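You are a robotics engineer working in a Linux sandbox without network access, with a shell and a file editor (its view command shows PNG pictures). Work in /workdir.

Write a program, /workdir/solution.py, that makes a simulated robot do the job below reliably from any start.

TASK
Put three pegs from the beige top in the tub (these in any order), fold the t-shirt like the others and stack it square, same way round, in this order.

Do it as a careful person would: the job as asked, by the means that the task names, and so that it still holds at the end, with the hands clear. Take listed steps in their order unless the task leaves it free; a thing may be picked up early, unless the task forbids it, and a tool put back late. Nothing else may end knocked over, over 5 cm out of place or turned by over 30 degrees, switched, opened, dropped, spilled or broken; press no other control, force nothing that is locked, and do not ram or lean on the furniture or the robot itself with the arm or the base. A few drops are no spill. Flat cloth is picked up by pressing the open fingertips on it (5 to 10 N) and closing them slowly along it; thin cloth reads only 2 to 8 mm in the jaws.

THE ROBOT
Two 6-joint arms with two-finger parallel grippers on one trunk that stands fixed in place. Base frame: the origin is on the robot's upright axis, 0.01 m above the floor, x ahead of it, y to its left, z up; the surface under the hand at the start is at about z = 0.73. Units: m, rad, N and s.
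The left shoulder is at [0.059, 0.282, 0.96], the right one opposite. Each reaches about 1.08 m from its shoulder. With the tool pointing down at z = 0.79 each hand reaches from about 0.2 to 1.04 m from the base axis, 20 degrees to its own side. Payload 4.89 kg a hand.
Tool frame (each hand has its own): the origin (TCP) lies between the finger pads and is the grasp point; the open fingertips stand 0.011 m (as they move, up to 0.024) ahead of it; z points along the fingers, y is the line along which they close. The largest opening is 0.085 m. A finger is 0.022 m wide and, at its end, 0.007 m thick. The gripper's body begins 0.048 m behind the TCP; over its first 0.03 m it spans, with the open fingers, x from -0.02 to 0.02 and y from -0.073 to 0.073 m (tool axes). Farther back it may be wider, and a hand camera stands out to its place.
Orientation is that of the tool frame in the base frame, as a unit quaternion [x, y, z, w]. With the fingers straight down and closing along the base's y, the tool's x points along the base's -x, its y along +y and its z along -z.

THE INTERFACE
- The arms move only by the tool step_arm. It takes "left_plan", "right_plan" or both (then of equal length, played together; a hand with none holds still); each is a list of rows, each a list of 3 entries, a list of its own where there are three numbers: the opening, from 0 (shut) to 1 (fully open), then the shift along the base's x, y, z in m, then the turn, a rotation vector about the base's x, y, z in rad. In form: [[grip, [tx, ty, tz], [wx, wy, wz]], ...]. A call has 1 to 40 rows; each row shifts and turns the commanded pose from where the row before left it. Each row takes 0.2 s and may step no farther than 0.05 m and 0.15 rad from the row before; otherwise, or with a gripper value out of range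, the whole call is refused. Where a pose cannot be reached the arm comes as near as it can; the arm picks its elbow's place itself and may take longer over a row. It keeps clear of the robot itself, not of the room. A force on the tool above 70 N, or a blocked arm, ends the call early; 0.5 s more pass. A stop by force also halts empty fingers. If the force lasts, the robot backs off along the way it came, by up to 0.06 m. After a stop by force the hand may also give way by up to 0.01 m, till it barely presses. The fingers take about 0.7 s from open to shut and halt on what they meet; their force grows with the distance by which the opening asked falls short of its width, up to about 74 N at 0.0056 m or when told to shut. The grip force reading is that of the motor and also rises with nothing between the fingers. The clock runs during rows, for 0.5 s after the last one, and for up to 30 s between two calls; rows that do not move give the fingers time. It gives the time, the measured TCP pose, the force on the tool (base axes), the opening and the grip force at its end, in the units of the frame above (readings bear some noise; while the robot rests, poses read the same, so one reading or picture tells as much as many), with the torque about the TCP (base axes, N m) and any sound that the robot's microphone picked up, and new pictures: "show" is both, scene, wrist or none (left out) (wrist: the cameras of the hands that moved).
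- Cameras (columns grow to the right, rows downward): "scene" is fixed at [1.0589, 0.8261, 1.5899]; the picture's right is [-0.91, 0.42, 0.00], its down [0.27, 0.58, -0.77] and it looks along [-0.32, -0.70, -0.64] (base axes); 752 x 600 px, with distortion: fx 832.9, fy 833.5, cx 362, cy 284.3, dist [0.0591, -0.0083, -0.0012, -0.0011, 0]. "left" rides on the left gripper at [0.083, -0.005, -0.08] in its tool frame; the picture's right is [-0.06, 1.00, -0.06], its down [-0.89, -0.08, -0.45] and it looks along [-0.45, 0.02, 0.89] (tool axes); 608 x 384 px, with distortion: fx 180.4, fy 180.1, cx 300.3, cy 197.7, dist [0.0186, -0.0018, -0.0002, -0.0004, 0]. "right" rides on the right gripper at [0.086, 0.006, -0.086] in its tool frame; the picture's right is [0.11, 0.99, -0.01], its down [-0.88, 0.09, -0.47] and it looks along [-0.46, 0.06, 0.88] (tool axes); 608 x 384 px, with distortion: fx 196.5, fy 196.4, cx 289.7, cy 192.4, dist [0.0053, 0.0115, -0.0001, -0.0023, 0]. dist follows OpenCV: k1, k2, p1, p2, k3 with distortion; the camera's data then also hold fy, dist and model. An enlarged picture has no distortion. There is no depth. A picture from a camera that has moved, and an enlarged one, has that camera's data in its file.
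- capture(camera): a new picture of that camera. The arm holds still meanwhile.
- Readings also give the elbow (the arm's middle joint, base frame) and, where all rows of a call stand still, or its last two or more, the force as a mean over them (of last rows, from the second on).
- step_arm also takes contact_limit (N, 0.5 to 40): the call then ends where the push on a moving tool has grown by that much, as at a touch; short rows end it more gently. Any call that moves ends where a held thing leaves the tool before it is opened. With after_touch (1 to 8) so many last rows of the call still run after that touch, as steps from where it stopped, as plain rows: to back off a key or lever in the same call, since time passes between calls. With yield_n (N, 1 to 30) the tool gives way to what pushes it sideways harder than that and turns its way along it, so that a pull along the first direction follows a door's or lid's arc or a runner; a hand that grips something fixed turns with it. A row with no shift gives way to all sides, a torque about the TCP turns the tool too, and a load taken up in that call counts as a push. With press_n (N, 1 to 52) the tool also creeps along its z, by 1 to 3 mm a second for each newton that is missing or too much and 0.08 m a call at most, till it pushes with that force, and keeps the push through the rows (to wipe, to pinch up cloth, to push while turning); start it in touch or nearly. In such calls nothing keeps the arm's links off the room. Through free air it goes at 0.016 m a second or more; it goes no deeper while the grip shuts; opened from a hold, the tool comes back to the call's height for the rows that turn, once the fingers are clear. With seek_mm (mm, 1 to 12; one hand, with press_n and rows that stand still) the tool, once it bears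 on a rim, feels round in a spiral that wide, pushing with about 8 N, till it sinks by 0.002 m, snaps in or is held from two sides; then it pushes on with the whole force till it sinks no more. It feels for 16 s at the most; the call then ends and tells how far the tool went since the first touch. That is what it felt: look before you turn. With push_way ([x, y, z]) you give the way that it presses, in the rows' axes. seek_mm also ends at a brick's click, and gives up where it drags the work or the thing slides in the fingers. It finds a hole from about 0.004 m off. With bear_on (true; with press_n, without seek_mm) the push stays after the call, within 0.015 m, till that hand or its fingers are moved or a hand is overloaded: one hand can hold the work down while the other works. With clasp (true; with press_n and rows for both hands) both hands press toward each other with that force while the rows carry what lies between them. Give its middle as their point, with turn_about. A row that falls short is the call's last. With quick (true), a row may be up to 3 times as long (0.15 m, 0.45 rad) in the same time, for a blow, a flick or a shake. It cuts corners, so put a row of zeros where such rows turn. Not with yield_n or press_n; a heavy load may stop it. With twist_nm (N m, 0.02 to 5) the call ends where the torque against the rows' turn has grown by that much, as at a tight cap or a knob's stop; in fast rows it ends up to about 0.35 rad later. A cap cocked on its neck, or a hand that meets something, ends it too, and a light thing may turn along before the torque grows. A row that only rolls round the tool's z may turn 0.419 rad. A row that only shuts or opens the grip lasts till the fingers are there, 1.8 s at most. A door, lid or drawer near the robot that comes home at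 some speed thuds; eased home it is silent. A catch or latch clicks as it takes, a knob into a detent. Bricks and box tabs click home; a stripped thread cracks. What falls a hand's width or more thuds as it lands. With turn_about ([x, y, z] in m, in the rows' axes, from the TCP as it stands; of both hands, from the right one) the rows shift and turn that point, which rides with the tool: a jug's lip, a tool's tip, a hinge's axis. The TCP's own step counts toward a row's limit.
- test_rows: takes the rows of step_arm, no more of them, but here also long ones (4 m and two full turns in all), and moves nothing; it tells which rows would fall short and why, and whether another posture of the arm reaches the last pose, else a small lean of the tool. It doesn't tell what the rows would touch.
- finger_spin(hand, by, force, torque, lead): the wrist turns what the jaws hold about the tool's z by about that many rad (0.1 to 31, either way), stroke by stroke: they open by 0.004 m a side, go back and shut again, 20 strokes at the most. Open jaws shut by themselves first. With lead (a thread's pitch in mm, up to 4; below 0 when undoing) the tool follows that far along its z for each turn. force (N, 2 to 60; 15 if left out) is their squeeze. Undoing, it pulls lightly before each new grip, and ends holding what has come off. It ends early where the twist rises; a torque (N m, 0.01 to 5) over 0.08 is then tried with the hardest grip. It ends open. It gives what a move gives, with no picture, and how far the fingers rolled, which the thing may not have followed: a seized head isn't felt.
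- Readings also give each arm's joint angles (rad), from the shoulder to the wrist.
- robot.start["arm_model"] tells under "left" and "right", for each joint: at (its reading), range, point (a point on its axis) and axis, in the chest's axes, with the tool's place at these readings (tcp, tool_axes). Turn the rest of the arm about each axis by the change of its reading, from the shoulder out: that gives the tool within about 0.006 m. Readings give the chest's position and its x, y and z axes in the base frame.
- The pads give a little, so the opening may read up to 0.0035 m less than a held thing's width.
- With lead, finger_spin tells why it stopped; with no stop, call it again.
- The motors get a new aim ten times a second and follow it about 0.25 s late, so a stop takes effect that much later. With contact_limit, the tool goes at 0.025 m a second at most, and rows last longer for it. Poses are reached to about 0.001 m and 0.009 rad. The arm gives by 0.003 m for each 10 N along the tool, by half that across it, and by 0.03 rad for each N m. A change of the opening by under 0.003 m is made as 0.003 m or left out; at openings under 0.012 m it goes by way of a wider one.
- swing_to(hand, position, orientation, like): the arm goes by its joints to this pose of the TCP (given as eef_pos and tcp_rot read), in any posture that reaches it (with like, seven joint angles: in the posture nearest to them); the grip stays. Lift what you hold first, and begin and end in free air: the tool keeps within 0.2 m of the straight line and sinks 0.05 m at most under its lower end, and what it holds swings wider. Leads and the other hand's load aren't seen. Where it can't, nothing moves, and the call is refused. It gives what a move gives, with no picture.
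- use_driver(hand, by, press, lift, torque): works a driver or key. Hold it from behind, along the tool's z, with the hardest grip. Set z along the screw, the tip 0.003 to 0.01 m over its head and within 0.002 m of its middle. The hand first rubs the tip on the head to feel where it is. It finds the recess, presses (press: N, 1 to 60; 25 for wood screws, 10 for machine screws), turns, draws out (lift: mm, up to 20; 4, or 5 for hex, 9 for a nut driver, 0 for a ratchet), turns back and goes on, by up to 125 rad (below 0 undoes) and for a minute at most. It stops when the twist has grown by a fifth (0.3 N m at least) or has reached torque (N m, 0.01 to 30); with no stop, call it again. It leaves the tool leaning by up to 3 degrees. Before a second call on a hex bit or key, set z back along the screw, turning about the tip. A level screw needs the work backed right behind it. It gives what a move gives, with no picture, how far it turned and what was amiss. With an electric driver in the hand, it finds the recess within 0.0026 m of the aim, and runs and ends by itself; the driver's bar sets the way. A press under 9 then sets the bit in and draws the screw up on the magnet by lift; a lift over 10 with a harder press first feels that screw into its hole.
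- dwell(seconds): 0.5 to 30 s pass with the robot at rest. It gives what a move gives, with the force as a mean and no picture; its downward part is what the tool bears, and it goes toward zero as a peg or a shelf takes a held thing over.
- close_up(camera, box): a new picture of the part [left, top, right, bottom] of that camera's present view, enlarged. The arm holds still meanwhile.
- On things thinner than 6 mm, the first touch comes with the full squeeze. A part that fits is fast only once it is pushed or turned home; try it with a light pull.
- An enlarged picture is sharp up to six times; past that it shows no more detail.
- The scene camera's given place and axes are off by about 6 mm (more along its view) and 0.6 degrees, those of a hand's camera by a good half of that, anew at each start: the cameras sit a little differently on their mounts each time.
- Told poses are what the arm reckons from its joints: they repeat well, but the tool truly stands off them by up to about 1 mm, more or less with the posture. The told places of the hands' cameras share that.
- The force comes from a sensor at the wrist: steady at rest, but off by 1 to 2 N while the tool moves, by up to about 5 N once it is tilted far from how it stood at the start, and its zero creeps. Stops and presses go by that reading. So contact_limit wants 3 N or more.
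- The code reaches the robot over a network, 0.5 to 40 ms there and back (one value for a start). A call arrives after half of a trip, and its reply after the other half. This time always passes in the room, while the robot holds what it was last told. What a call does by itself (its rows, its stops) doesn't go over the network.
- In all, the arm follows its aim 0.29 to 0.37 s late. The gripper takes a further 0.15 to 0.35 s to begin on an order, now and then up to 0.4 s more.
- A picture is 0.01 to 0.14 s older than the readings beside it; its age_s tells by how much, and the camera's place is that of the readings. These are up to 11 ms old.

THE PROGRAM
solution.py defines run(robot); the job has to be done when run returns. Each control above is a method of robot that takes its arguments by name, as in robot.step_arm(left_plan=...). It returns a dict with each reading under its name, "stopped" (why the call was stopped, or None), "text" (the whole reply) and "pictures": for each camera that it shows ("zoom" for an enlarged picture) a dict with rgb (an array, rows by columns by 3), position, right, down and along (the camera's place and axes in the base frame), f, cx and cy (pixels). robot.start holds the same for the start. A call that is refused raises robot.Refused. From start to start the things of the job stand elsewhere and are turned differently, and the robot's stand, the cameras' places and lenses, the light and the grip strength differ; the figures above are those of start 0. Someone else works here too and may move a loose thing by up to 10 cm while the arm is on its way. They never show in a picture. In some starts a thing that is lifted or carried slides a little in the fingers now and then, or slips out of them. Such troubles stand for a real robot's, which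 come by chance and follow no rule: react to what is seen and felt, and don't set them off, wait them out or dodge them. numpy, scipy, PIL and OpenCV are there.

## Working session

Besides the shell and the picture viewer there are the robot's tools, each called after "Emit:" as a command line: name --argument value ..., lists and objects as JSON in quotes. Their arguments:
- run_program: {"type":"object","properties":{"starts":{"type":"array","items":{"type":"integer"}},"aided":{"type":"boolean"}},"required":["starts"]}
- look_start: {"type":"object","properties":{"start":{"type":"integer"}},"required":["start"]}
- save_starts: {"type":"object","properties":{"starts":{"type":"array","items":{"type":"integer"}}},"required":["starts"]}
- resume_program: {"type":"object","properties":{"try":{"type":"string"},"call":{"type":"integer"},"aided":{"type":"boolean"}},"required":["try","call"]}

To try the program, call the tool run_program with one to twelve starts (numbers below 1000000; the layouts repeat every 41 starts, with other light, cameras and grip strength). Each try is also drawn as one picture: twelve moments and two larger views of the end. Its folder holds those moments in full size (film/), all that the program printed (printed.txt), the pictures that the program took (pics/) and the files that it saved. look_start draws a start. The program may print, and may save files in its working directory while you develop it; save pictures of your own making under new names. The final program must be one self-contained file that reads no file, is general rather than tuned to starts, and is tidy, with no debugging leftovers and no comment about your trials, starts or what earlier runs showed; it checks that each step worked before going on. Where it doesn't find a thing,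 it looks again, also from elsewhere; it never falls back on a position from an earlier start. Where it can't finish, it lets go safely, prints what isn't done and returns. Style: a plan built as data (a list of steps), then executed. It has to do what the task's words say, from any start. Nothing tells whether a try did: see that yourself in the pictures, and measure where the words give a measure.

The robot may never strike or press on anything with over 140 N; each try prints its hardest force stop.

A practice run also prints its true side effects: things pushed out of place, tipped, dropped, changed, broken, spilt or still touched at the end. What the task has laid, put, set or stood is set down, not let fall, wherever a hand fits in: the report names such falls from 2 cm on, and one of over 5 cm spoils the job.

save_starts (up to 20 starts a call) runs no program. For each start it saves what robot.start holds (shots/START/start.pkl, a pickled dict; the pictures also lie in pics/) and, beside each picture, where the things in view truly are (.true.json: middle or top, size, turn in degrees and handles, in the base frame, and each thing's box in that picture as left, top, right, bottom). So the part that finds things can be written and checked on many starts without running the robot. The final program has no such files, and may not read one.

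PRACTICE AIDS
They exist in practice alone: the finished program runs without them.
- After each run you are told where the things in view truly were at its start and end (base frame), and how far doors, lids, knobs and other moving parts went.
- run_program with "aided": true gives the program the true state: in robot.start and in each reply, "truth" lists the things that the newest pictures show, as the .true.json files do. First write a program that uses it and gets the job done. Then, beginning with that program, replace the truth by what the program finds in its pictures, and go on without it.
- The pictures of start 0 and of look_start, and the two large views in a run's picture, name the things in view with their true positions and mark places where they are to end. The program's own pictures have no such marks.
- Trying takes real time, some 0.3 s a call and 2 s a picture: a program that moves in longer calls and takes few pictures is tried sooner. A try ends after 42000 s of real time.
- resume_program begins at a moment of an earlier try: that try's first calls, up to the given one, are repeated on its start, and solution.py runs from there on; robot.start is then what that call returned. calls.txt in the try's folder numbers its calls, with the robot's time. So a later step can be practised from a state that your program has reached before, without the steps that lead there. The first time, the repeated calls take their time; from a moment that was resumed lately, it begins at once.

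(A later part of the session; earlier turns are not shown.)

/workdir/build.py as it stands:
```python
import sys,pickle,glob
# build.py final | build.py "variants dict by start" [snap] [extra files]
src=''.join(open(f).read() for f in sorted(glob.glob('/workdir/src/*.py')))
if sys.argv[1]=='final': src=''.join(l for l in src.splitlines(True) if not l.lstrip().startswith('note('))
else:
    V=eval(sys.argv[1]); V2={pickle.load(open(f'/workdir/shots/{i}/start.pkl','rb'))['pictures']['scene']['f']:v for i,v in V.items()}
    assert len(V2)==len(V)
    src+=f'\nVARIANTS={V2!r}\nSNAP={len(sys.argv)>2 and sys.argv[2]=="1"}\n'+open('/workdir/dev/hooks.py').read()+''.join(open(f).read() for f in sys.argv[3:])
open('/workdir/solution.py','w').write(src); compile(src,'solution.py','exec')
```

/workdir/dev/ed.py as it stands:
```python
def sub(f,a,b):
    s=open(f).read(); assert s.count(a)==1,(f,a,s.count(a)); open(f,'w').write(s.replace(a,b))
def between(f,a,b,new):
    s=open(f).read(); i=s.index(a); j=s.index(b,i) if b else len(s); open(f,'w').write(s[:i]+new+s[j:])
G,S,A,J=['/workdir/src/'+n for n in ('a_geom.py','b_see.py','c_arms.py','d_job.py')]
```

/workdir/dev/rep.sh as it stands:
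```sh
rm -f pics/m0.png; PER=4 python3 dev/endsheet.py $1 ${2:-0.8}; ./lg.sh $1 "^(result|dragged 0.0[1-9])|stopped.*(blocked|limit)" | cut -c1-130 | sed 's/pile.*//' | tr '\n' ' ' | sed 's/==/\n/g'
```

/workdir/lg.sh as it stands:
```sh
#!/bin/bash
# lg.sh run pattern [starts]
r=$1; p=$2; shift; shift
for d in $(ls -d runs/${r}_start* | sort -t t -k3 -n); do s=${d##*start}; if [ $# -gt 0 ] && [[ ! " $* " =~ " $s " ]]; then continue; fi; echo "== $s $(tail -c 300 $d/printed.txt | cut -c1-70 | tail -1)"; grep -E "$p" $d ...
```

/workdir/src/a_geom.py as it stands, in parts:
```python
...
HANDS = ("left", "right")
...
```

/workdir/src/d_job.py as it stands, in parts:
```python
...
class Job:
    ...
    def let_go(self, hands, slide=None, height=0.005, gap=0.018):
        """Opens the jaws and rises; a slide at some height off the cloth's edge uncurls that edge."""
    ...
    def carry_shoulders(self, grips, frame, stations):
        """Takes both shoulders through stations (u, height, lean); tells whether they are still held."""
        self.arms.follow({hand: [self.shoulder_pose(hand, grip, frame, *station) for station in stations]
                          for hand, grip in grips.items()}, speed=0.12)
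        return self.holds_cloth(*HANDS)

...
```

View /workdir/pics/m0.png

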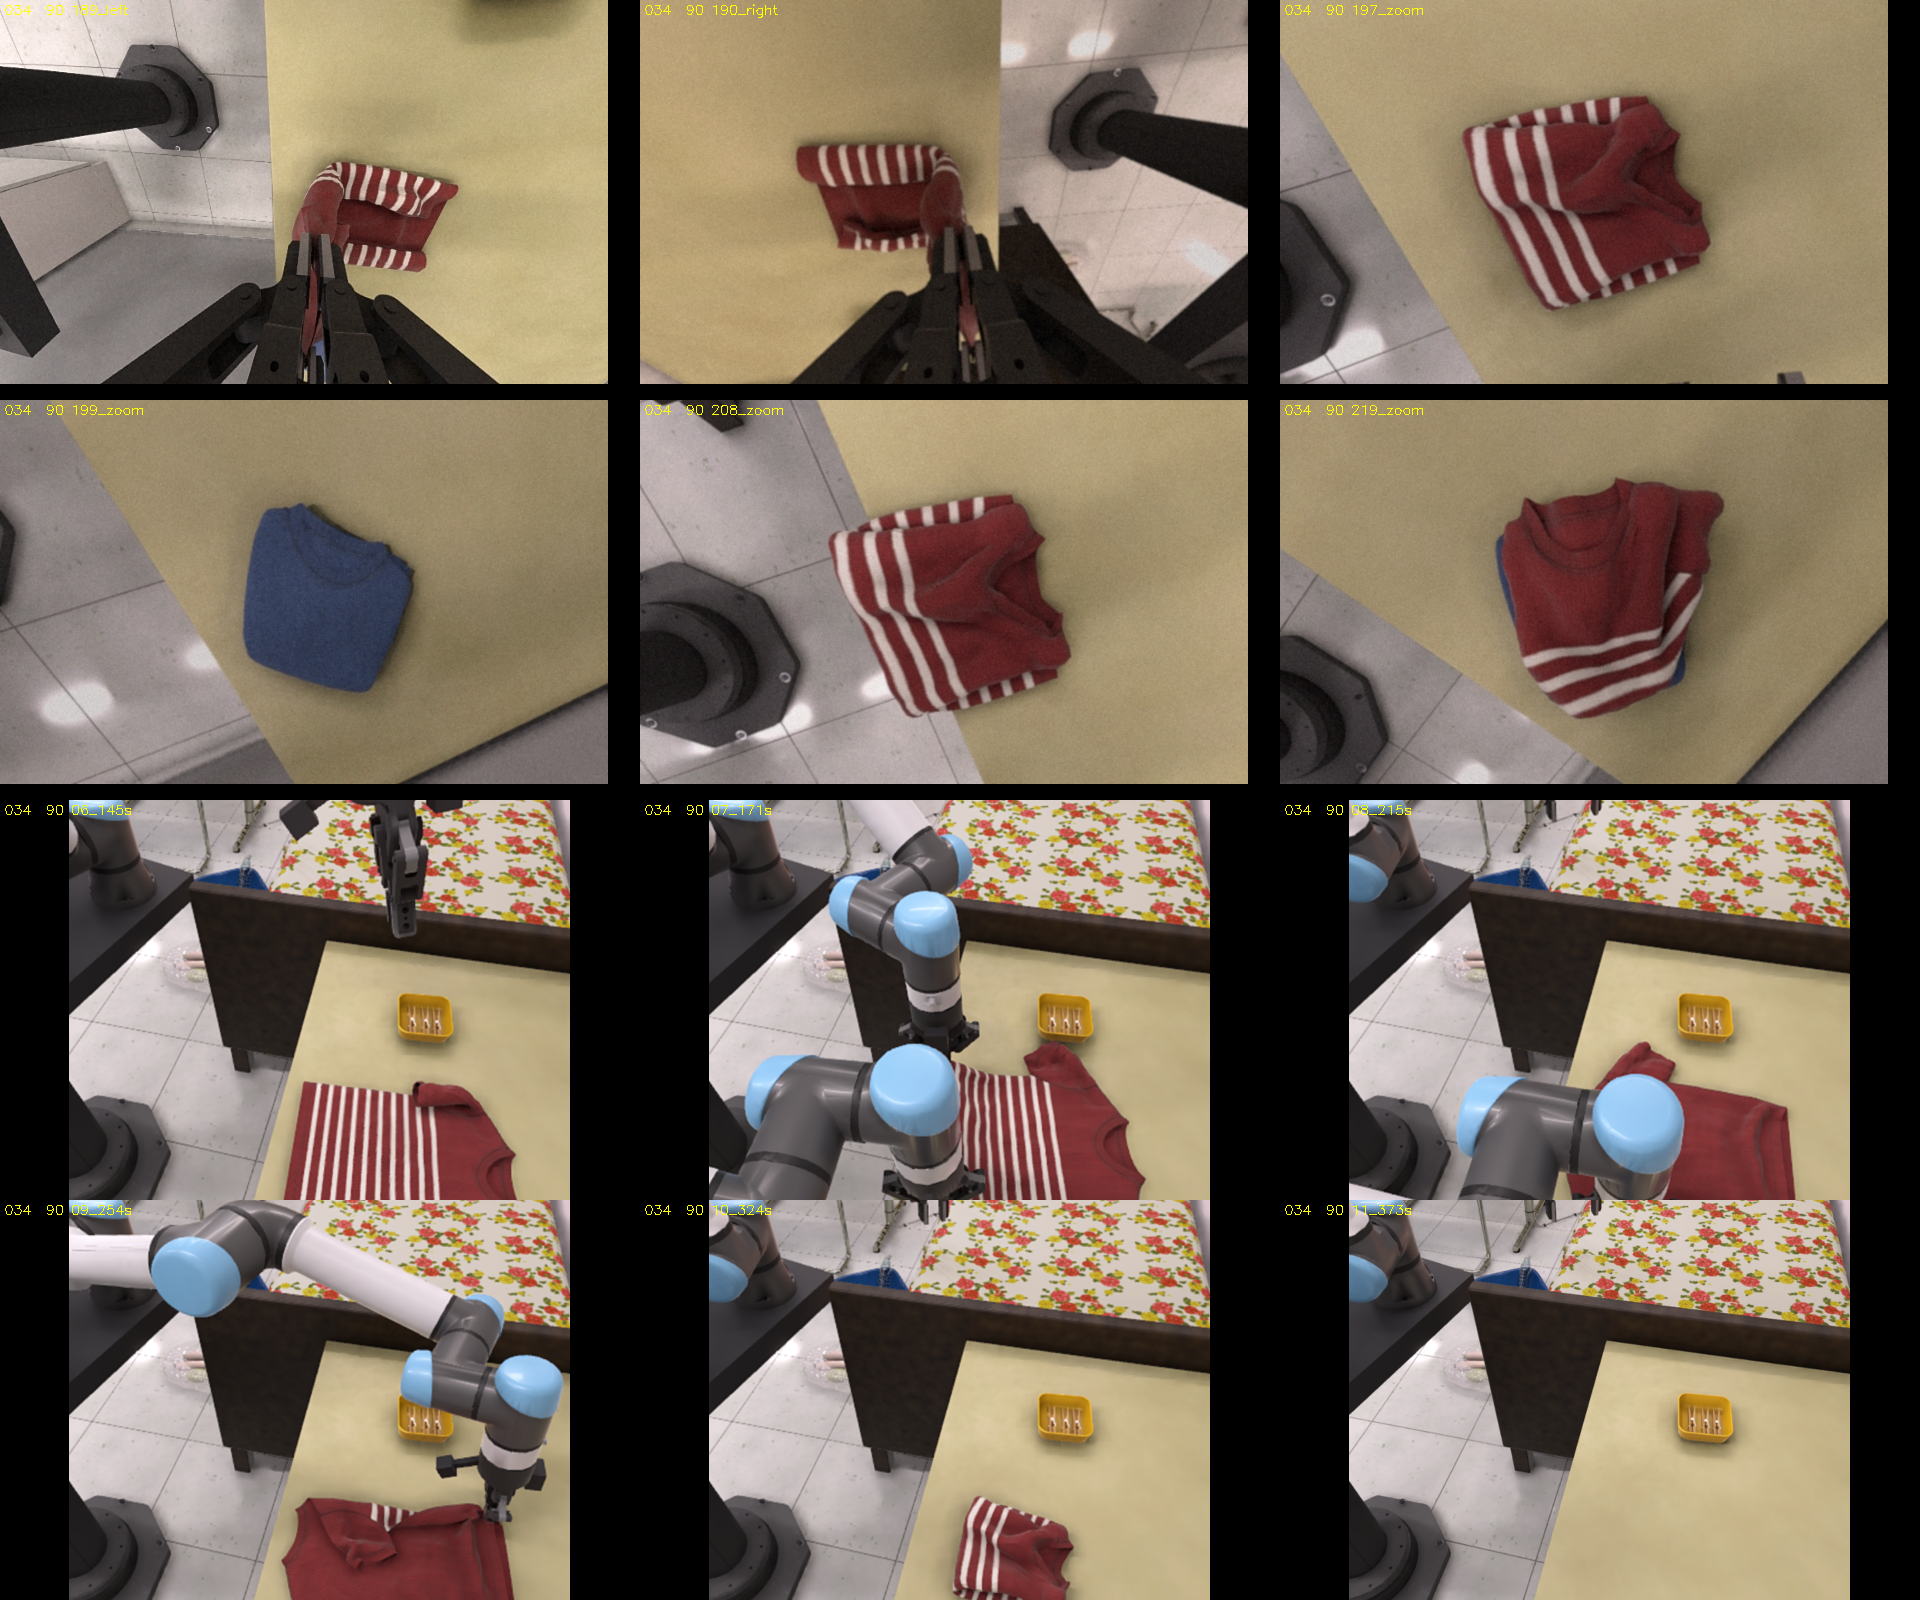

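```bash
cd /workdir && cat dev/endsheet.py; bash dev/rep.sh 034 0.8
```

```text
import sys,glob,cv2,numpy as np,os
# endsheet.py run scale [starts]: strip, packet and stacked result per start
run,sc=sys.argv[1],float(sys.argv[2]); only=sys.argv[3:]; T=[]
for d in sorted(glob.glob(f'runs/{run}_*'),key=lambda d:int(d.split('start')[1].split('_')[0])):
    st=d.split('start')[1]
    if only and st not in only: continue
    h=sorted(glob.glob(d+'/v*fold_half.jpg')); c=sorted(glob.glob(d+'/v*check_stack.jpg'))
    def crop(f,a,b):
        if not f: return np.zeros((a,b,3),np.uint8)
        im=cv2.imread(f[0]).astype(int); m=(im[...,2]>1.5*im[...,1])&(im[...,2]>60); m=cv2.morphologyEx(m.astype(np.uint8),cv2.MORPH_OPEN,np.ones((5,5)))
        p=np.argwhere(m); c=(p.min(0)+p.max(0))//2 if len(p) else np.array(im.shape[:2])//2
        im=np.pad(im,((300,300),(300,300),(0,0))).astype(np.uint8); c=c+300
        return im[c[0]-a//2:c[0]+a//2,c[1]-b//2:c[1]+b//2]
    t=np.hstack([crop(h[-4:-3],480,230),np.vstack([crop(h[-1:],240,240),crop(c[-1:],240,240)])])
    t=cv2.resize(np.clip(t*1.25,0,255).astype(np.uint8),None,fx=sc,fy=sc,interpolation=cv2.INTER_AREA if sc<1 else cv2.INTER_CUBIC); cv2.putText(t,st,(2,16),0,.6,(255,0,0),2); T.append(np.pad(t,((0,3),(0,3),(0,0))))
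n=int(os.environ.get('PER',4))
while len(T)%n: T.append(T[0]*0)
cv2.imwrite('pics/m0.png',np.vstack([np.hstack(T[i:i+n]) for i in range(0,len(T),n)]))

 8 The shirt is stacked, its edges within 7 mm of the  dragged 0.0382 result [0.166 0.146] [-7.  5.  1. -5.] -0.01  
 83 The shirt is stacked, its edges within 5 mm of the  result [0.182 0.149] [ 3.  5.  4. -1.] -0.04  
 84 The shirt is stacked, its edges within 7 mm of the  result [0.184 0.152] [7. 7. 4. 6.] -0.01  
 86 The shirt is stacked, its edges within 10 mm of the  result [0.165 0.149] [-10.  10.  -5.   9.] 0.05  
 89 The shirt is stacked, its edges within 8 mm of the  result [0.164 0.137] [-8.  4. -7. -0.] 0.04  
 90 Stopped: the shirt does not lie square on the  result [0.195 0.146] [ 6.  9. 37. -3.] -0.29  
 91 The shirt is stacked, its edges within 9 mm of the  result [0.171 0.148] [-1.  7.  9. -2.] -0.1  
 92 The shirt is stacked, its edges within 7 mm of the  result [0.165 0.148] [-1. -1.  7.  2.] -0.0  
 94 The shirt is stacked, its edges within 17 mm of the  result [0.16 0.15] [-17.   8.  -2.   8.] 0.03  
 95 l three pegs are in the tub. Not done: put the three pegs in the tub;  
 99 e seen. Not done: look the table over; put the three pegs in the tub;  
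 100 The shirt is stacked, its edges within 7 mm of the  result [0.173 0.148] [1. 7. 4. 5.] 0.03  
```

View /workdir/pics/m0.png

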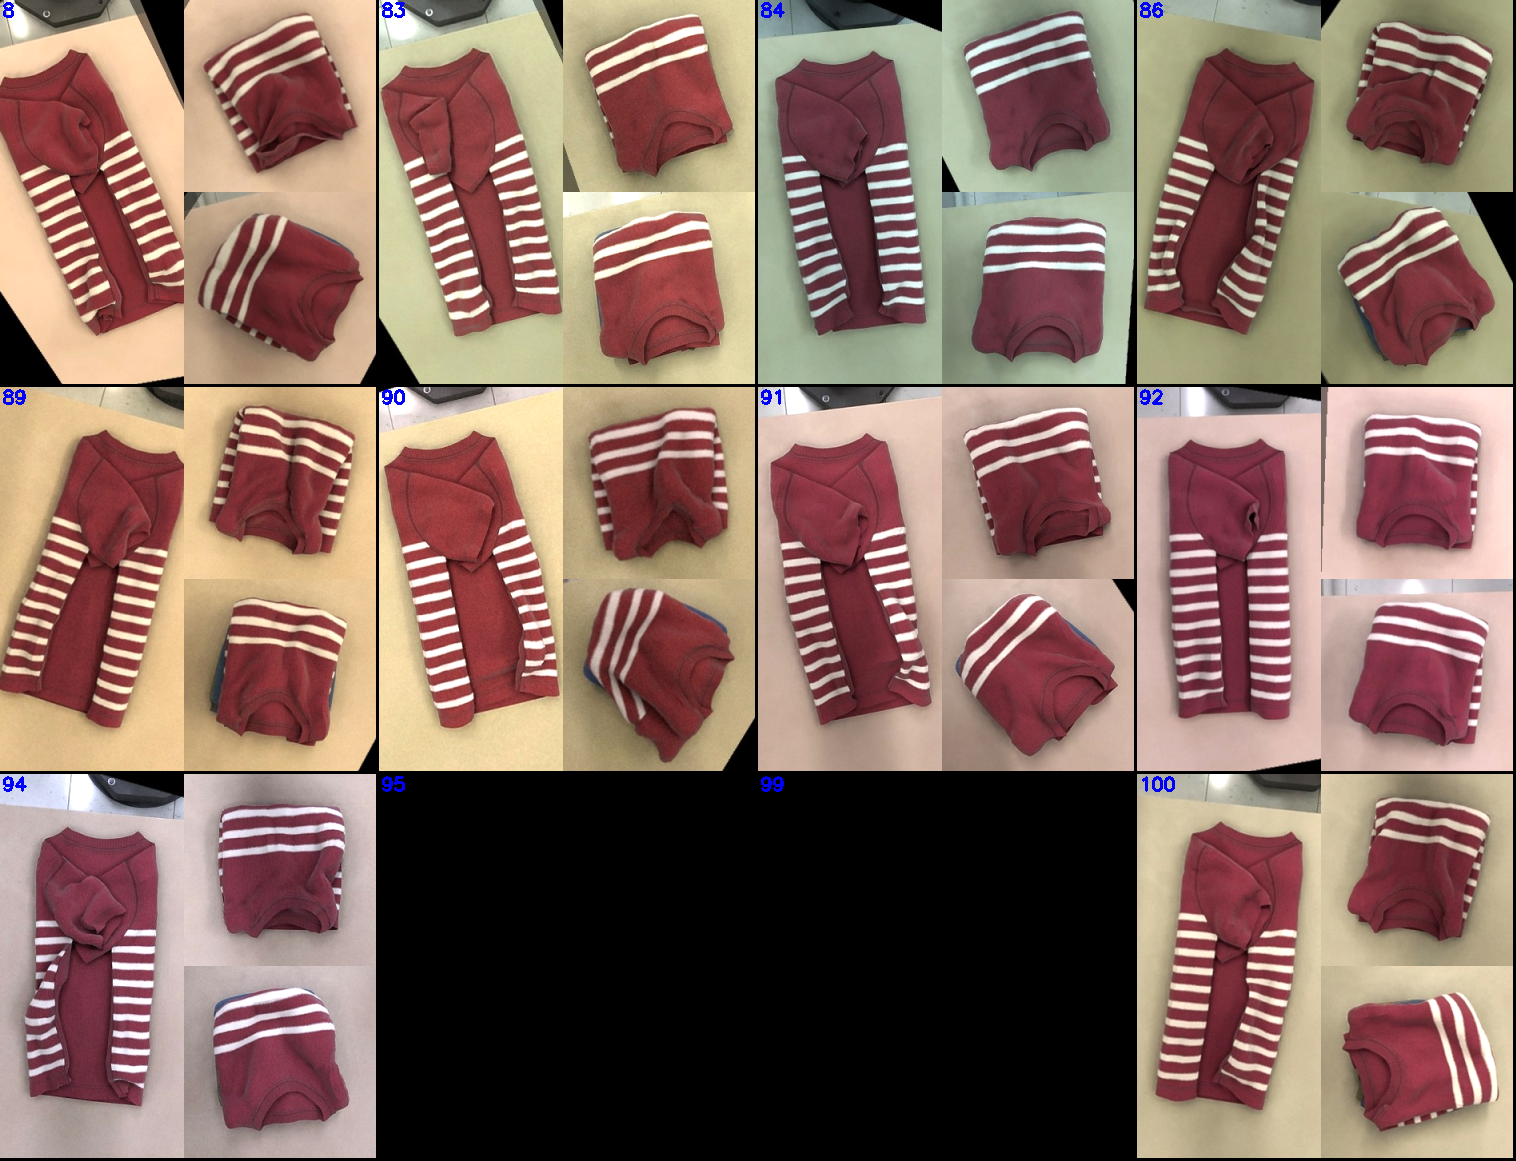

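```bash
cd /workdir && python3 - <<'E'
exec(open('dev/ed.py').read())
between(J,"        self.carry_shoulders(grips, hem, [(-0.13, 0.15, -0.1)","        self.let_go(HANDS, 0.05 * hem.u","        self.carry_shoulders(grips, hem, [(-0.15, 0.115, -0.1), (-0.1, 0.07, -0.3), (-0.052, 0.035, -0.4)])\n")
E
python3 rs.py 034 fold_half "{'all':{}}" 0
```

```text
034_start100 142; 034_start8 181; 034_start83 167; 034_start84 140; 034_start86 163; 034_start89 144; 034_start90 147; 034_start91 166; 034_start92 134; 034_start94 160; 
```

Emit:
resume_program --try "034_start90" --call 147 --aided true

```text
start 90: the program ran to its end; ended at 372 s after 38 calls; force stops 0; side effects: none; picture: runs/035_start90/film.png
truly, at the start (base frame, m): peg middle [0.672, 0.221, 0.755], turned -74.0 degrees; shirt tub top [0.817, 0.378, 0.754], turned -71.0 degrees; peg middle [0.714, 0.409, 0.755], turned -82.0 degrees; peg middle [0.744, 0.278, 0.755], turned -116.0 degrees; striped t-shirt middle [0.88, 0.078, 0.753], its own corners (two of the hem, then the upper outer ends) [[0.667, 0.154, 0.751], [0.749, -0.103, 0.754], [1.03, -0.089, 0.752], [0.866, 0.228, 0.779]], the middle of its top edge [1.031, 0.133, 0.751], 100% lying open; tub middle [0.817, 0.378, 0.766], turned -71.0 degrees
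truly, at the end (base frame, m): peg middle [0.845, 0.379, 0.759], turned -72.0 degrees; shirt tub top [0.818, 0.375, 0.754], turned -71.0 degrees; peg middle [0.824, 0.373, 0.759], turned -71.0 degrees; peg middle [0.8, 0.365, 0.759], turned -71.0 degrees; striped t-shirt middle [0.878, -0.28, 0.805], its own corners (two of the hem, then the upper outer ends) [[0.868, -0.164, 0.793], [0.979, -0.21, 0.775], [0.844, -0.258, 0.804], [0.907, -0.306, 0.812]], the middle of its top edge [0.905, -0.215, 0.815], 26% lying open
The shirt is stacked, its edges within 13 mm of the pile's.
```

Emit:
resume_program --try "034_start89" --call 144 --aided true

```text
start 89: the program ran to its end; ended at 348 s after 37 calls; force stops 0; side effects: none; picture: runs/036_start89/film.png
truly, at the start (base frame, m): peg middle [0.665, -0.095, 0.738], turned -92.0 degrees; shirt tub top [0.874, -0.063, 0.738], turned -97.0 degrees; peg middle [0.731, -0.144, 0.738], turned -146.0 degrees; peg middle [0.774, -0.003, 0.738], turned -115.0 degrees; striped t-shirt middle [0.79, -0.341, 0.736], its own corners (two of the hem, then the upper outer ends) [[0.633, -0.178, 0.736], [0.588, -0.443, 0.738], [0.842, -0.562, 0.737], [0.911, -0.149, 0.737]], the middle of its top edge [0.949, -0.367, 0.735], 100% lying open; folded blue t-shirt middle [0.711, -0.661, 0.763]; folded green t-shirt middle [0.716, -0.667, 0.743]; tub middle [0.874, -0.063, 0.749], turned -97.0 degrees
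truly, at the end (base frame, m): peg middle [0.899, -0.064, 0.742], turned -97.0 degrees; shirt tub top [0.874, -0.063, 0.738], turned -97.0 degrees; peg middle [0.879, -0.062, 0.742], turned -97.0 degrees; peg middle [0.853, -0.059, 0.742], turned -97.0 degrees; striped t-shirt middle [0.698, -0.662, 0.787], its own corners (two of the hem, then the upper outer ends) [[0.815, -0.655, 0.786], [0.795, -0.701, 0.787], [0.702, -0.687, 0.781], [0.676, -0.704, 0.791]], the middle of its top edge [0.757, -0.674, 0.79], 27% lying open
The shirt is stacked, its edges within 18 mm of the pile's.
```

Emit:
resume_program --try "034_start86" --call 163 --aided true

```text
start 86: the program ran to its end; ended at 373 s after 36 calls; force stops 0; side effects: none; picture: runs/037_start86/film.png
truly, at the start (base frame, m): peg middle [0.778, -0.106, 0.741], turned -124.0 degrees; shirt tub top [0.91, -0.012, 0.74], turned -104.0 degrees; peg middle [0.726, -0.025, 0.741], turned -90.0 degrees; peg middle [0.803, 0.015, 0.741], turned -74.0 degrees; striped t-shirt middle [0.829, -0.284, 0.741], its own corners (two of the hem, then the upper outer ends) [[0.661, -0.148, 0.738], [0.645, -0.417, 0.741], [0.941, -0.431, 0.737], [0.937, -0.096, 0.739]], the middle of its top edge [0.927, -0.251, 0.747], 90% lying open; folded blue t-shirt middle [0.683, -0.616, 0.765]; folded green t-shirt middle [0.691, -0.618, 0.745]
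truly, at the end (base frame, m): peg middle [0.938, -0.017, 0.745], turned -102.0 degrees; shirt tub top [0.912, -0.012, 0.74], turned -104.0 degrees; peg middle [0.917, -0.011, 0.745], turned -104.0 degrees; peg middle [0.893, -0.003, 0.745], turned -103.0 degrees; striped t-shirt middle [0.674, -0.625, 0.788], its own corners (two of the hem, then the upper outer ends) [[0.742, -0.563, 0.804], [0.781, -0.606, 0.79], [0.672, -0.604, 0.782], [0.68, -0.662, 0.789]], the middle of its top edge [0.735, -0.607, 0.793], 27% lying open; folded blue t-shirt middle [0.683, -0.616, 0.764]; folded green t-shirt middle [0.691, -0.618, 0.745]
The shirt is stacked, its edges within 11 mm of the pile's.
```

```bash
cd /workdir && bash dev/rep.sh "03[567]" 1.0
```

```text
 86 The shirt is stacked, its edges within 11 mm of the  result [0.186 0.145] [ 5. 11.  8. -5.] -0.03  
 89 The shirt is stacked, its edges within 18 mm of the  result [0.191 0.135] [ 3. 18. -0. -9.] 0.01  
 90 The shirt is stacked, its edges within 13 mm of the  result [0.189 0.143] [13. 10.  3. -3.] 0.05  
```

View /workdir/pics/m0.png

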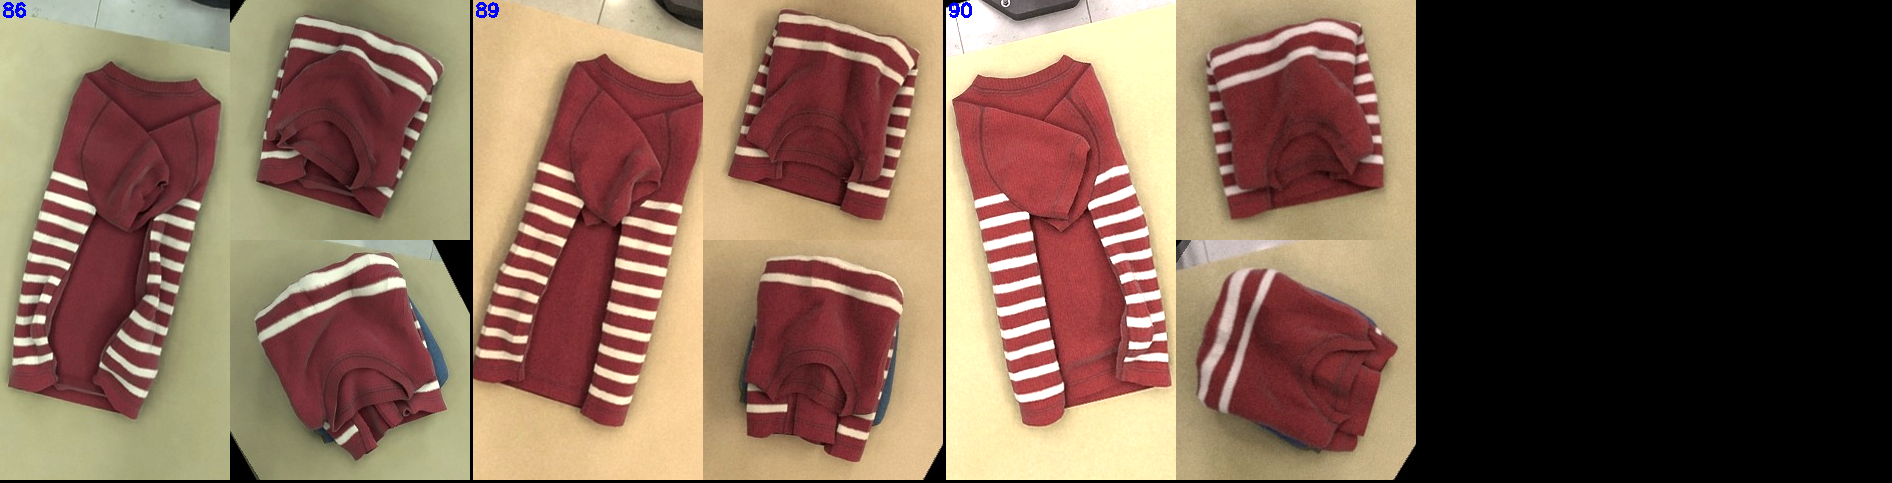

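```bash
cd /workdir && python3 - <<'E'
exec(open('dev/ed.py').read())
sub(J,"[(-0.15, 0.115, -0.1), (-0.1, 0.07, -0.3), (-0.052, 0.035, -0.4)]","[(-0.14, 0.115, -0.1), (-0.08, 0.07, -0.3), (-0.026, 0.035, -0.4)]")
E
python3 rs.py 034 fold_half "{'all':{}}" 0
```

```text
034_start100 142; 034_start8 181; 034_start83 167; 034_start84 140; 034_start86 163; 034_start89 144; 034_start90 147; 034_start91 166; 034_start92 134; 034_start94 160; 
```

Emit:
resume_program --try "034_start90" --call 147

```text
start 90: the program ran to its end; ended at 371 s after 38 calls; force stops 0; side effects: none; picture: runs/038_start90/film.png
truly, at the start (base frame, m): peg middle [0.672, 0.221, 0.755], turned -74.0 degrees; shirt tub top [0.817, 0.378, 0.754], turned -71.0 degrees; peg middle [0.714, 0.409, 0.755], turned -82.0 degrees; peg middle [0.744, 0.278, 0.755], turned -116.0 degrees; striped t-shirt middle [0.88, 0.078, 0.753], its own corners (two of the hem, then the upper outer ends) [[0.667, 0.154, 0.751], [0.749, -0.103, 0.754], [1.03, -0.089, 0.752], [0.866, 0.228, 0.779]], the middle of its top edge [1.031, 0.133, 0.751], 100% lying open; tub middle [0.817, 0.378, 0.766], turned -71.0 degrees
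truly, at the end (base frame, m): peg middle [0.845, 0.379, 0.759], turned -72.0 degrees; shirt tub top [0.818, 0.375, 0.754], turned -71.0 degrees; peg middle [0.824, 0.373, 0.759], turned -71.0 degrees; peg middle [0.8, 0.365, 0.759], turned -71.0 degrees; striped t-shirt middle [0.874, -0.275, 0.806], its own corners (two of the hem, then the upper outer ends) [[0.872, -0.17, 0.789], [0.956, -0.228, 0.79], [0.864, -0.248, 0.799], [0.911, -0.299, 0.809]], the middle of its top edge [0.914, -0.204, 0.813], 26% lying open
The shirt is stacked, its edges within 7 mm of the pile's.
```

Emit:
resume_program --try "034_start89" --call 144

```text
start 89: the program ran to its end; ended at 348 s after 37 calls; force stops 0; side effects: none; picture: runs/039_start89/film.png
truly, at the start (base frame, m): peg middle [0.665, -0.095, 0.738], turned -92.0 degrees; shirt tub top [0.874, -0.063, 0.738], turned -97.0 degrees; peg middle [0.731, -0.144, 0.738], turned -146.0 degrees; peg middle [0.774, -0.003, 0.738], turned -115.0 degrees; striped t-shirt middle [0.79, -0.341, 0.736], its own corners (two of the hem, then the upper outer ends) [[0.633, -0.178, 0.736], [0.588, -0.443, 0.738], [0.842, -0.562, 0.737], [0.911, -0.149, 0.737]], the middle of its top edge [0.949, -0.367, 0.735], 100% lying open; folded blue t-shirt middle [0.711, -0.661, 0.763]; folded green t-shirt middle [0.716, -0.667, 0.743]; tub middle [0.874, -0.063, 0.749], turned -97.0 degrees
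truly, at the end (base frame, m): peg middle [0.899, -0.064, 0.742], turned -97.0 degrees; shirt tub top [0.874, -0.063, 0.738], turned -97.0 degrees; peg middle [0.879, -0.062, 0.742], turned -97.0 degrees; peg middle [0.853, -0.059, 0.742], turned -97.0 degrees; striped t-shirt middle [0.703, -0.66, 0.787], its own corners (two of the hem, then the upper outer ends) [[0.814, -0.654, 0.78], [0.802, -0.705, 0.788], [0.704, -0.68, 0.779], [0.684, -0.702, 0.789]], the middle of its top edge [0.77, -0.676, 0.8], 26% lying open
The shirt is stacked, its edges within 16 mm of the pile's.
```

Emit:
resume_program --try "034_start86" --call 163

```text
start 86: the program ran to its end; ended at 376 s after 36 calls; force stops 0; side effects: none; picture: runs/040_start86/film.png
truly, at the start (base frame, m): peg middle [0.778, -0.106, 0.741], turned -124.0 degrees; shirt tub top [0.91, -0.012, 0.74], turned -104.0 degrees; peg middle [0.726, -0.025, 0.741], turned -90.0 degrees; peg middle [0.803, 0.015, 0.741], turned -74.0 degrees; striped t-shirt middle [0.829, -0.284, 0.741], its own corners (two of the hem, then the upper outer ends) [[0.661, -0.148, 0.738], [0.645, -0.417, 0.741], [0.941, -0.431, 0.737], [0.937, -0.096, 0.739]], the middle of its top edge [0.927, -0.251, 0.747], 90% lying open; folded blue t-shirt middle [0.683, -0.616, 0.765]; folded green t-shirt middle [0.691, -0.618, 0.745]
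truly, at the end (base frame, m): peg middle [0.938, -0.017, 0.745], turned -102.0 degrees; shirt tub top [0.912, -0.012, 0.74], turned -104.0 degrees; peg middle [0.917, -0.011, 0.745], turned -104.0 degrees; peg middle [0.893, -0.003, 0.745], turned -103.0 degrees; striped t-shirt middle [0.68, -0.619, 0.787], its own corners (two of the hem, then the upper outer ends) [[0.745, -0.554, 0.793], [0.789, -0.611, 0.791], [0.658, -0.598, 0.784], [0.692, -0.65, 0.786]], the middle of its top edge [0.751, -0.589, 0.797], 26% lying open; folded blue t-shirt middle [0.683, -0.616, 0.764]; folded green t-shirt middle [0.691, -0.618, 0.745]
The shirt is stacked, its edges within 12 mm of the pile's.
```

Emit:
resume_program --try "034_start84" --call 140

```text
start 84: the program ran to its end; ended at 323 s after 36 calls; force stops 0; side effects: none; picture: runs/041_start84/film.png
truly, at the start (base frame, m): peg middle [0.736, 0.294, 0.745], turned -74.0 degrees; shirt tub top [0.849, 0.237, 0.744], turned -73.0 degrees; peg middle [0.755, 0.113, 0.745], turned -112.0 degrees; peg middle [0.692, 0.266, 0.745], turned -59.0 degrees; striped t-shirt middle [0.856, -0.065, 0.742], its own corners (two of the hem, then the upper outer ends) [[0.652, 0.033, 0.742], [0.703, -0.231, 0.745], [0.982, -0.253, 0.743], [0.902, 0.157, 0.743]], the middle of its top edge [1.014, -0.034, 0.742], 100% lying open; folded blue t-shirt middle [0.807, -0.353, 0.769]; folded green t-shirt middle [0.813, -0.359, 0.75]
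truly, at the end (base frame, m): peg middle [0.875, 0.243, 0.749], turned -73.0 degrees; shirt tub top [0.849, 0.237, 0.744], turned -73.0 degrees; peg middle [0.854, 0.236, 0.749], turned -73.0 degrees; peg middle [0.83, 0.23, 0.749], turned -73.0 degrees; striped t-shirt middle [0.801, -0.35, 0.793], its own corners (two of the hem, then the upper outer ends) [[0.882, -0.334, 0.792], [0.877, -0.367, 0.798], [0.818, -0.333, 0.79], [0.809, -0.394, 0.793]], the middle of its top edge [0.878, -0.352, 0.803], 27% lying open; folded blue t-shirt middle [0.806, -0.353, 0.768]
The shirt is stacked, its edges within 4 mm of the pile's.
```

```bash
cd /workdir && cat lg.sh; ls -d runs/03[89]* runs/04*; rm -f pics/m0.png; mkdir -p /tmp/x; for d in runs/03[89]* runs/04[01]*; do ln -sfn /workdir/$d runs/A01_start${d##*start}; done; bash dev/rep.sh A01 1.0; rm runs/A01_*
```

```text
#!/bin/bash
# lg.sh run pattern [starts]
r=$1; p=$2; shift; shift
for d in $(ls -d runs/${r}_start* | sort -t t -k3 -n); do s=${d##*start}; if [ $# -gt 0 ] && [[ ! " $* " =~ " $s " ]]; then continue; fi; echo "== $s $(tail -c 300 $d/printed.txt | cut -c1-70 | tail -1)"; grep -E "$p" $d/log.txt | grep -v "as much as" | sed -E 's/ t=[0-9.]+ w=[0-9]+//; s/ F\[[^]]*\]//g' | cut -c1-${W:-200}; done
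runs/038_start90
runs/039_start89
runs/040_start86
runs/041_start84

 84 The shirt is stacked, its edges within 4 mm of the  result [0.17  0.151] [-1.  2.  1.  4.] -0.01  
 86 The shirt is stacked, its edges within 12 mm of the  result [0.18  0.149] [-1. 12.  5. -1.] -0.0  
 89 The shirt is stacked, its edges within 16 mm of the  result [0.195 0.133] [ 9. 16. -3. -8.] 0.04  
 90 The shirt is stacked, its edges within 7 mm of the  result [0.176 0.151] [6. 3. 3. 7.] -0.05  
```

View /workdir/pics/m0.png

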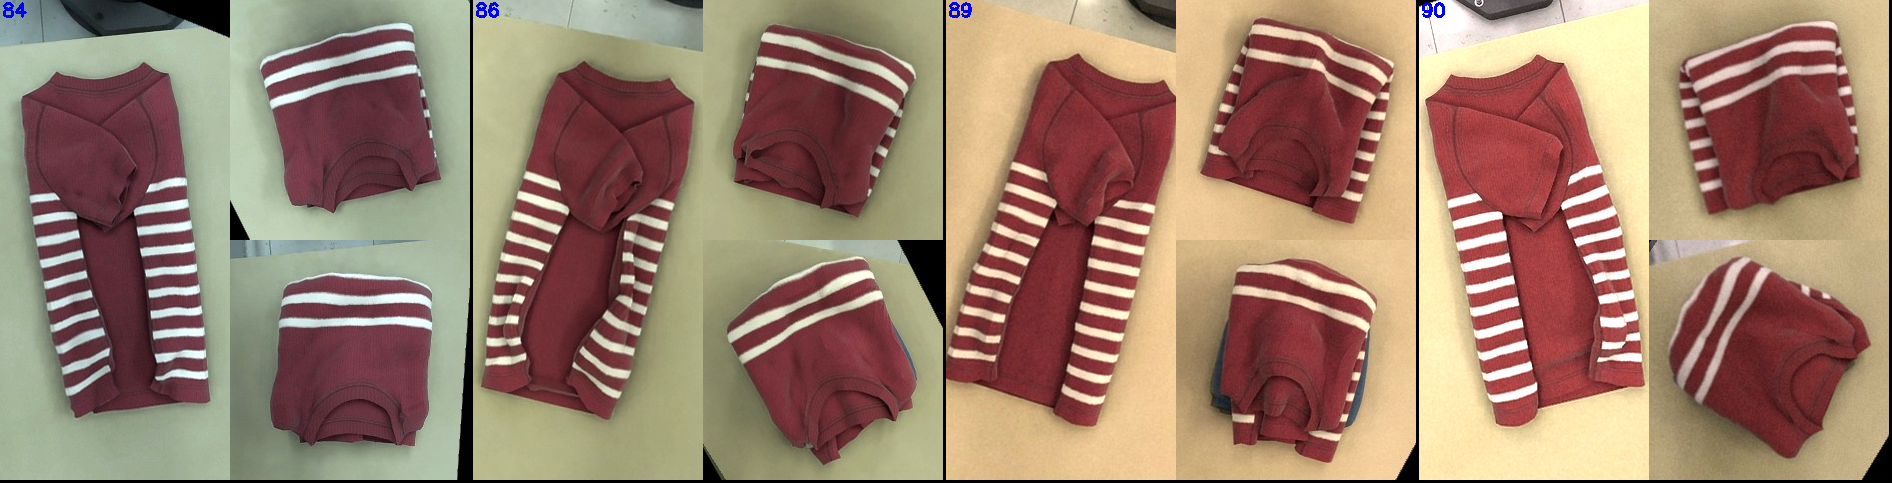

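```bash
cd /workdir && python3 - <<'E'
exec(open('dev/ed.py').read())
sub(J,"[(-0.14, 0.115, -0.1), (-0.08, 0.07, -0.3), (-0.026, 0.035, -0.4)]","[(-0.135, 0.14, -0.1), (-0.08, 0.092, -0.3), (-0.036, 0.035, -0.4)]")
E
cat > dev/last.sh <<'E'
# last.sh N scale: sheet of the last N run folders
cd /workdir; rm -f runs/A01_*; for d in $(ls -d runs/[0-9]* | tail -$1); do ln -sfn /workdir/$d runs/A01_start${d##*start}; done; bash dev/rep.sh A01 ${2:-1.0}; echo; ./lg.sh A01 "^packet" | grep -v == | cut -c1-30 | tr '\n' ' '; rm runs/A01_*
E
python3 rs.py 034 fold_half "{'all':{}}" 0
```

```text
034_start100 142; 034_start8 181; 034_start83 167; 034_start84 140; 034_start86 163; 034_start89 144; 034_start90 147; 034_start91 166; 034_start92 134; 034_start94 160; 
```

Emit:
resume_program --try "034_start90" --call 147

```text
start 90: the program ran to its end; ended at 375 s after 38 calls; force stops 0; side effects: none; picture: runs/042_start90/film.png
truly, at the start (base frame, m): peg middle [0.672, 0.221, 0.755], turned -74.0 degrees; shirt tub top [0.817, 0.378, 0.754], turned -71.0 degrees; peg middle [0.714, 0.409, 0.755], turned -82.0 degrees; peg middle [0.744, 0.278, 0.755], turned -116.0 degrees; striped t-shirt middle [0.88, 0.078, 0.753], its own corners (two of the hem, then the upper outer ends) [[0.667, 0.154, 0.751], [0.749, -0.103, 0.754], [1.03, -0.089, 0.752], [0.866, 0.228, 0.779]], the middle of its top edge [1.031, 0.133, 0.751], 100% lying open; tub middle [0.817, 0.378, 0.766], turned -71.0 degrees
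truly, at the end (base frame, m): peg middle [0.845, 0.379, 0.759], turned -72.0 degrees; shirt tub top [0.818, 0.375, 0.754], turned -71.0 degrees; peg middle [0.824, 0.373, 0.759], turned -71.0 degrees; peg middle [0.8, 0.365, 0.759], turned -71.0 degrees; striped t-shirt middle [0.878, -0.273, 0.803], its own corners (two of the hem, then the upper outer ends) [[0.88, -0.173, 0.803], [0.965, -0.219, 0.808], [0.887, -0.245, 0.795], [0.915, -0.292, 0.802]], the middle of its top edge [0.911, -0.197, 0.804], 28% lying open
The shirt is stacked, its edges within 6 mm of the pile's.
```

Emit:
resume_program --try "034_start89" --call 144

```text
start 89: the program ran to its end; ended at 348 s after 41 calls; force stops 0; side effects: none; picture: runs/043_start89/film.png
truly, at the start (base frame, m): peg middle [0.665, -0.095, 0.738], turned -92.0 degrees; shirt tub top [0.874, -0.063, 0.738], turned -97.0 degrees; peg middle [0.731, -0.144, 0.738], turned -146.0 degrees; peg middle [0.774, -0.003, 0.738], turned -115.0 degrees; striped t-shirt middle [0.79, -0.341, 0.736], its own corners (two of the hem, then the upper outer ends) [[0.633, -0.178, 0.736], [0.588, -0.443, 0.738], [0.842, -0.562, 0.737], [0.911, -0.149, 0.737]], the middle of its top edge [0.949, -0.367, 0.735], 100% lying open; folded blue t-shirt middle [0.711, -0.661, 0.763]; folded green t-shirt middle [0.716, -0.667, 0.743]; tub middle [0.874, -0.063, 0.749], turned -97.0 degrees
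truly, at the end (base frame, m): peg middle [0.899, -0.064, 0.742], turned -97.0 degrees; shirt tub top [0.874, -0.063, 0.738], turned -97.0 degrees; peg middle [0.879, -0.062, 0.742], turned -97.0 degrees; peg middle [0.853, -0.059, 0.742], turned -97.0 degrees; striped t-shirt middle [0.71, -0.661, 0.788], its own corners (two of the hem, then the upper outer ends) [[0.811, -0.65, 0.785], [0.793, -0.69, 0.784], [0.713, -0.729, 0.774], [0.7, -0.7, 0.798]], the middle of its top edge [0.787, -0.673, 0.797], 25% lying open
The shirt is stacked, its edges within 13 mm of the pile's.
```

Emit:
resume_program --try "034_start86" --call 163

```text
start 86: the program ran to its end; ended at 373 s after 36 calls; force stops 0; side effects: none; picture: runs/044_start86/film.png
truly, at the start (base frame, m): peg middle [0.778, -0.106, 0.741], turned -124.0 degrees; shirt tub top [0.91, -0.012, 0.74], turned -104.0 degrees; peg middle [0.726, -0.025, 0.741], turned -90.0 degrees; peg middle [0.803, 0.015, 0.741], turned -74.0 degrees; striped t-shirt middle [0.829, -0.284, 0.741], its own corners (two of the hem, then the upper outer ends) [[0.661, -0.148, 0.738], [0.645, -0.417, 0.741], [0.941, -0.431, 0.737], [0.937, -0.096, 0.739]], the middle of its top edge [0.927, -0.251, 0.747], 90% lying open; folded blue t-shirt middle [0.683, -0.616, 0.765]; folded green t-shirt middle [0.691, -0.618, 0.745]
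truly, at the end (base frame, m): peg middle [0.938, -0.017, 0.745], turned -102.0 degrees; shirt tub top [0.912, -0.012, 0.74], turned -104.0 degrees; peg middle [0.917, -0.011, 0.745], turned -104.0 degrees; peg middle [0.893, -0.003, 0.745], turned -103.0 degrees; striped t-shirt middle [0.689, -0.621, 0.79], its own corners (two of the hem, then the upper outer ends) [[0.74, -0.564, 0.794], [0.773, -0.578, 0.778], [0.765, -0.659, 0.777], [0.688, -0.576, 0.787]], the middle of its top edge [0.748, -0.592, 0.803], 26% lying open; folded blue t-shirt middle [0.683, -0.616, 0.764]; folded green t-shirt middle [0.691, -0.618, 0.745]
Stopped: the shirt does not lie square on the pile. Not done: make sure that it lies square.
```

Emit:
resume_program --try "034_start84" --call 140

```text
start 84: the program ran to its end; ended at 323 s after 36 calls; force stops 0; side effects: none; picture: runs/045_start84/film.png
truly, at the start (base frame, m): peg middle [0.736, 0.294, 0.745], turned -74.0 degrees; shirt tub top [0.849, 0.237, 0.744], turned -73.0 degrees; peg middle [0.755, 0.113, 0.745], turned -112.0 degrees; peg middle [0.692, 0.266, 0.745], turned -59.0 degrees; striped t-shirt middle [0.856, -0.065, 0.742], its own corners (two of the hem, then the upper outer ends) [[0.652, 0.033, 0.742], [0.703, -0.231, 0.745], [0.982, -0.253, 0.743], [0.902, 0.157, 0.743]], the middle of its top edge [1.014, -0.034, 0.742], 100% lying open; folded blue t-shirt middle [0.807, -0.353, 0.769]; folded green t-shirt middle [0.813, -0.359, 0.75]
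truly, at the end (base frame, m): peg middle [0.875, 0.243, 0.749], turned -73.0 degrees; shirt tub top [0.849, 0.237, 0.744], turned -73.0 degrees; peg middle [0.854, 0.236, 0.749], turned -73.0 degrees; peg middle [0.83, 0.23, 0.749], turned -73.0 degrees; striped t-shirt middle [0.798, -0.353, 0.793], its own corners (two of the hem, then the upper outer ends) [[0.87, -0.342, 0.789], [0.854, -0.364, 0.793], [0.825, -0.345, 0.783], [0.806, -0.397, 0.792]], the middle of its top edge [0.88, -0.356, 0.793], 26% lying open; folded blue t-shirt middle [0.806, -0.353, 0.768]
The shirt is stacked, its edges within 8 mm of the pile's.
```

```bash
cd /workdir && bash dev/last.sh 4
```

```text
 84 The shirt is stacked, its edges within 8 mm of the  result [0.17  0.154] [-2.  1.  8.  2.] -0.03  
 86 Stopped: the shirt does not lie square on the  result [0.184 0.15 ] [-2. 13. 25. -4.] -0.22  
 89 The shirt is stacked, its edges within 13 mm of the  result [0.176 0.141] [-5. 13. -2. -2.] -0.01  
 90 The shirt is stacked, its edges within 6 mm of the  result [0.172 0.154] [-4.  6.  1.  5.] -0.01  
packet ((0.1644), (0.1489)) [0 packet ((0.1619), (0.1498)) [- packet ((0.1680), (0.1449)) [0 packet ((0.1601), (0.1446)) [- packet ((0.1631), (0.1577)) [0 packet ((0.1580), (0.1581)) [- packet ((0.1703), (0.1634)) [  packet ((0.1693), (0.1626)) [- 
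```

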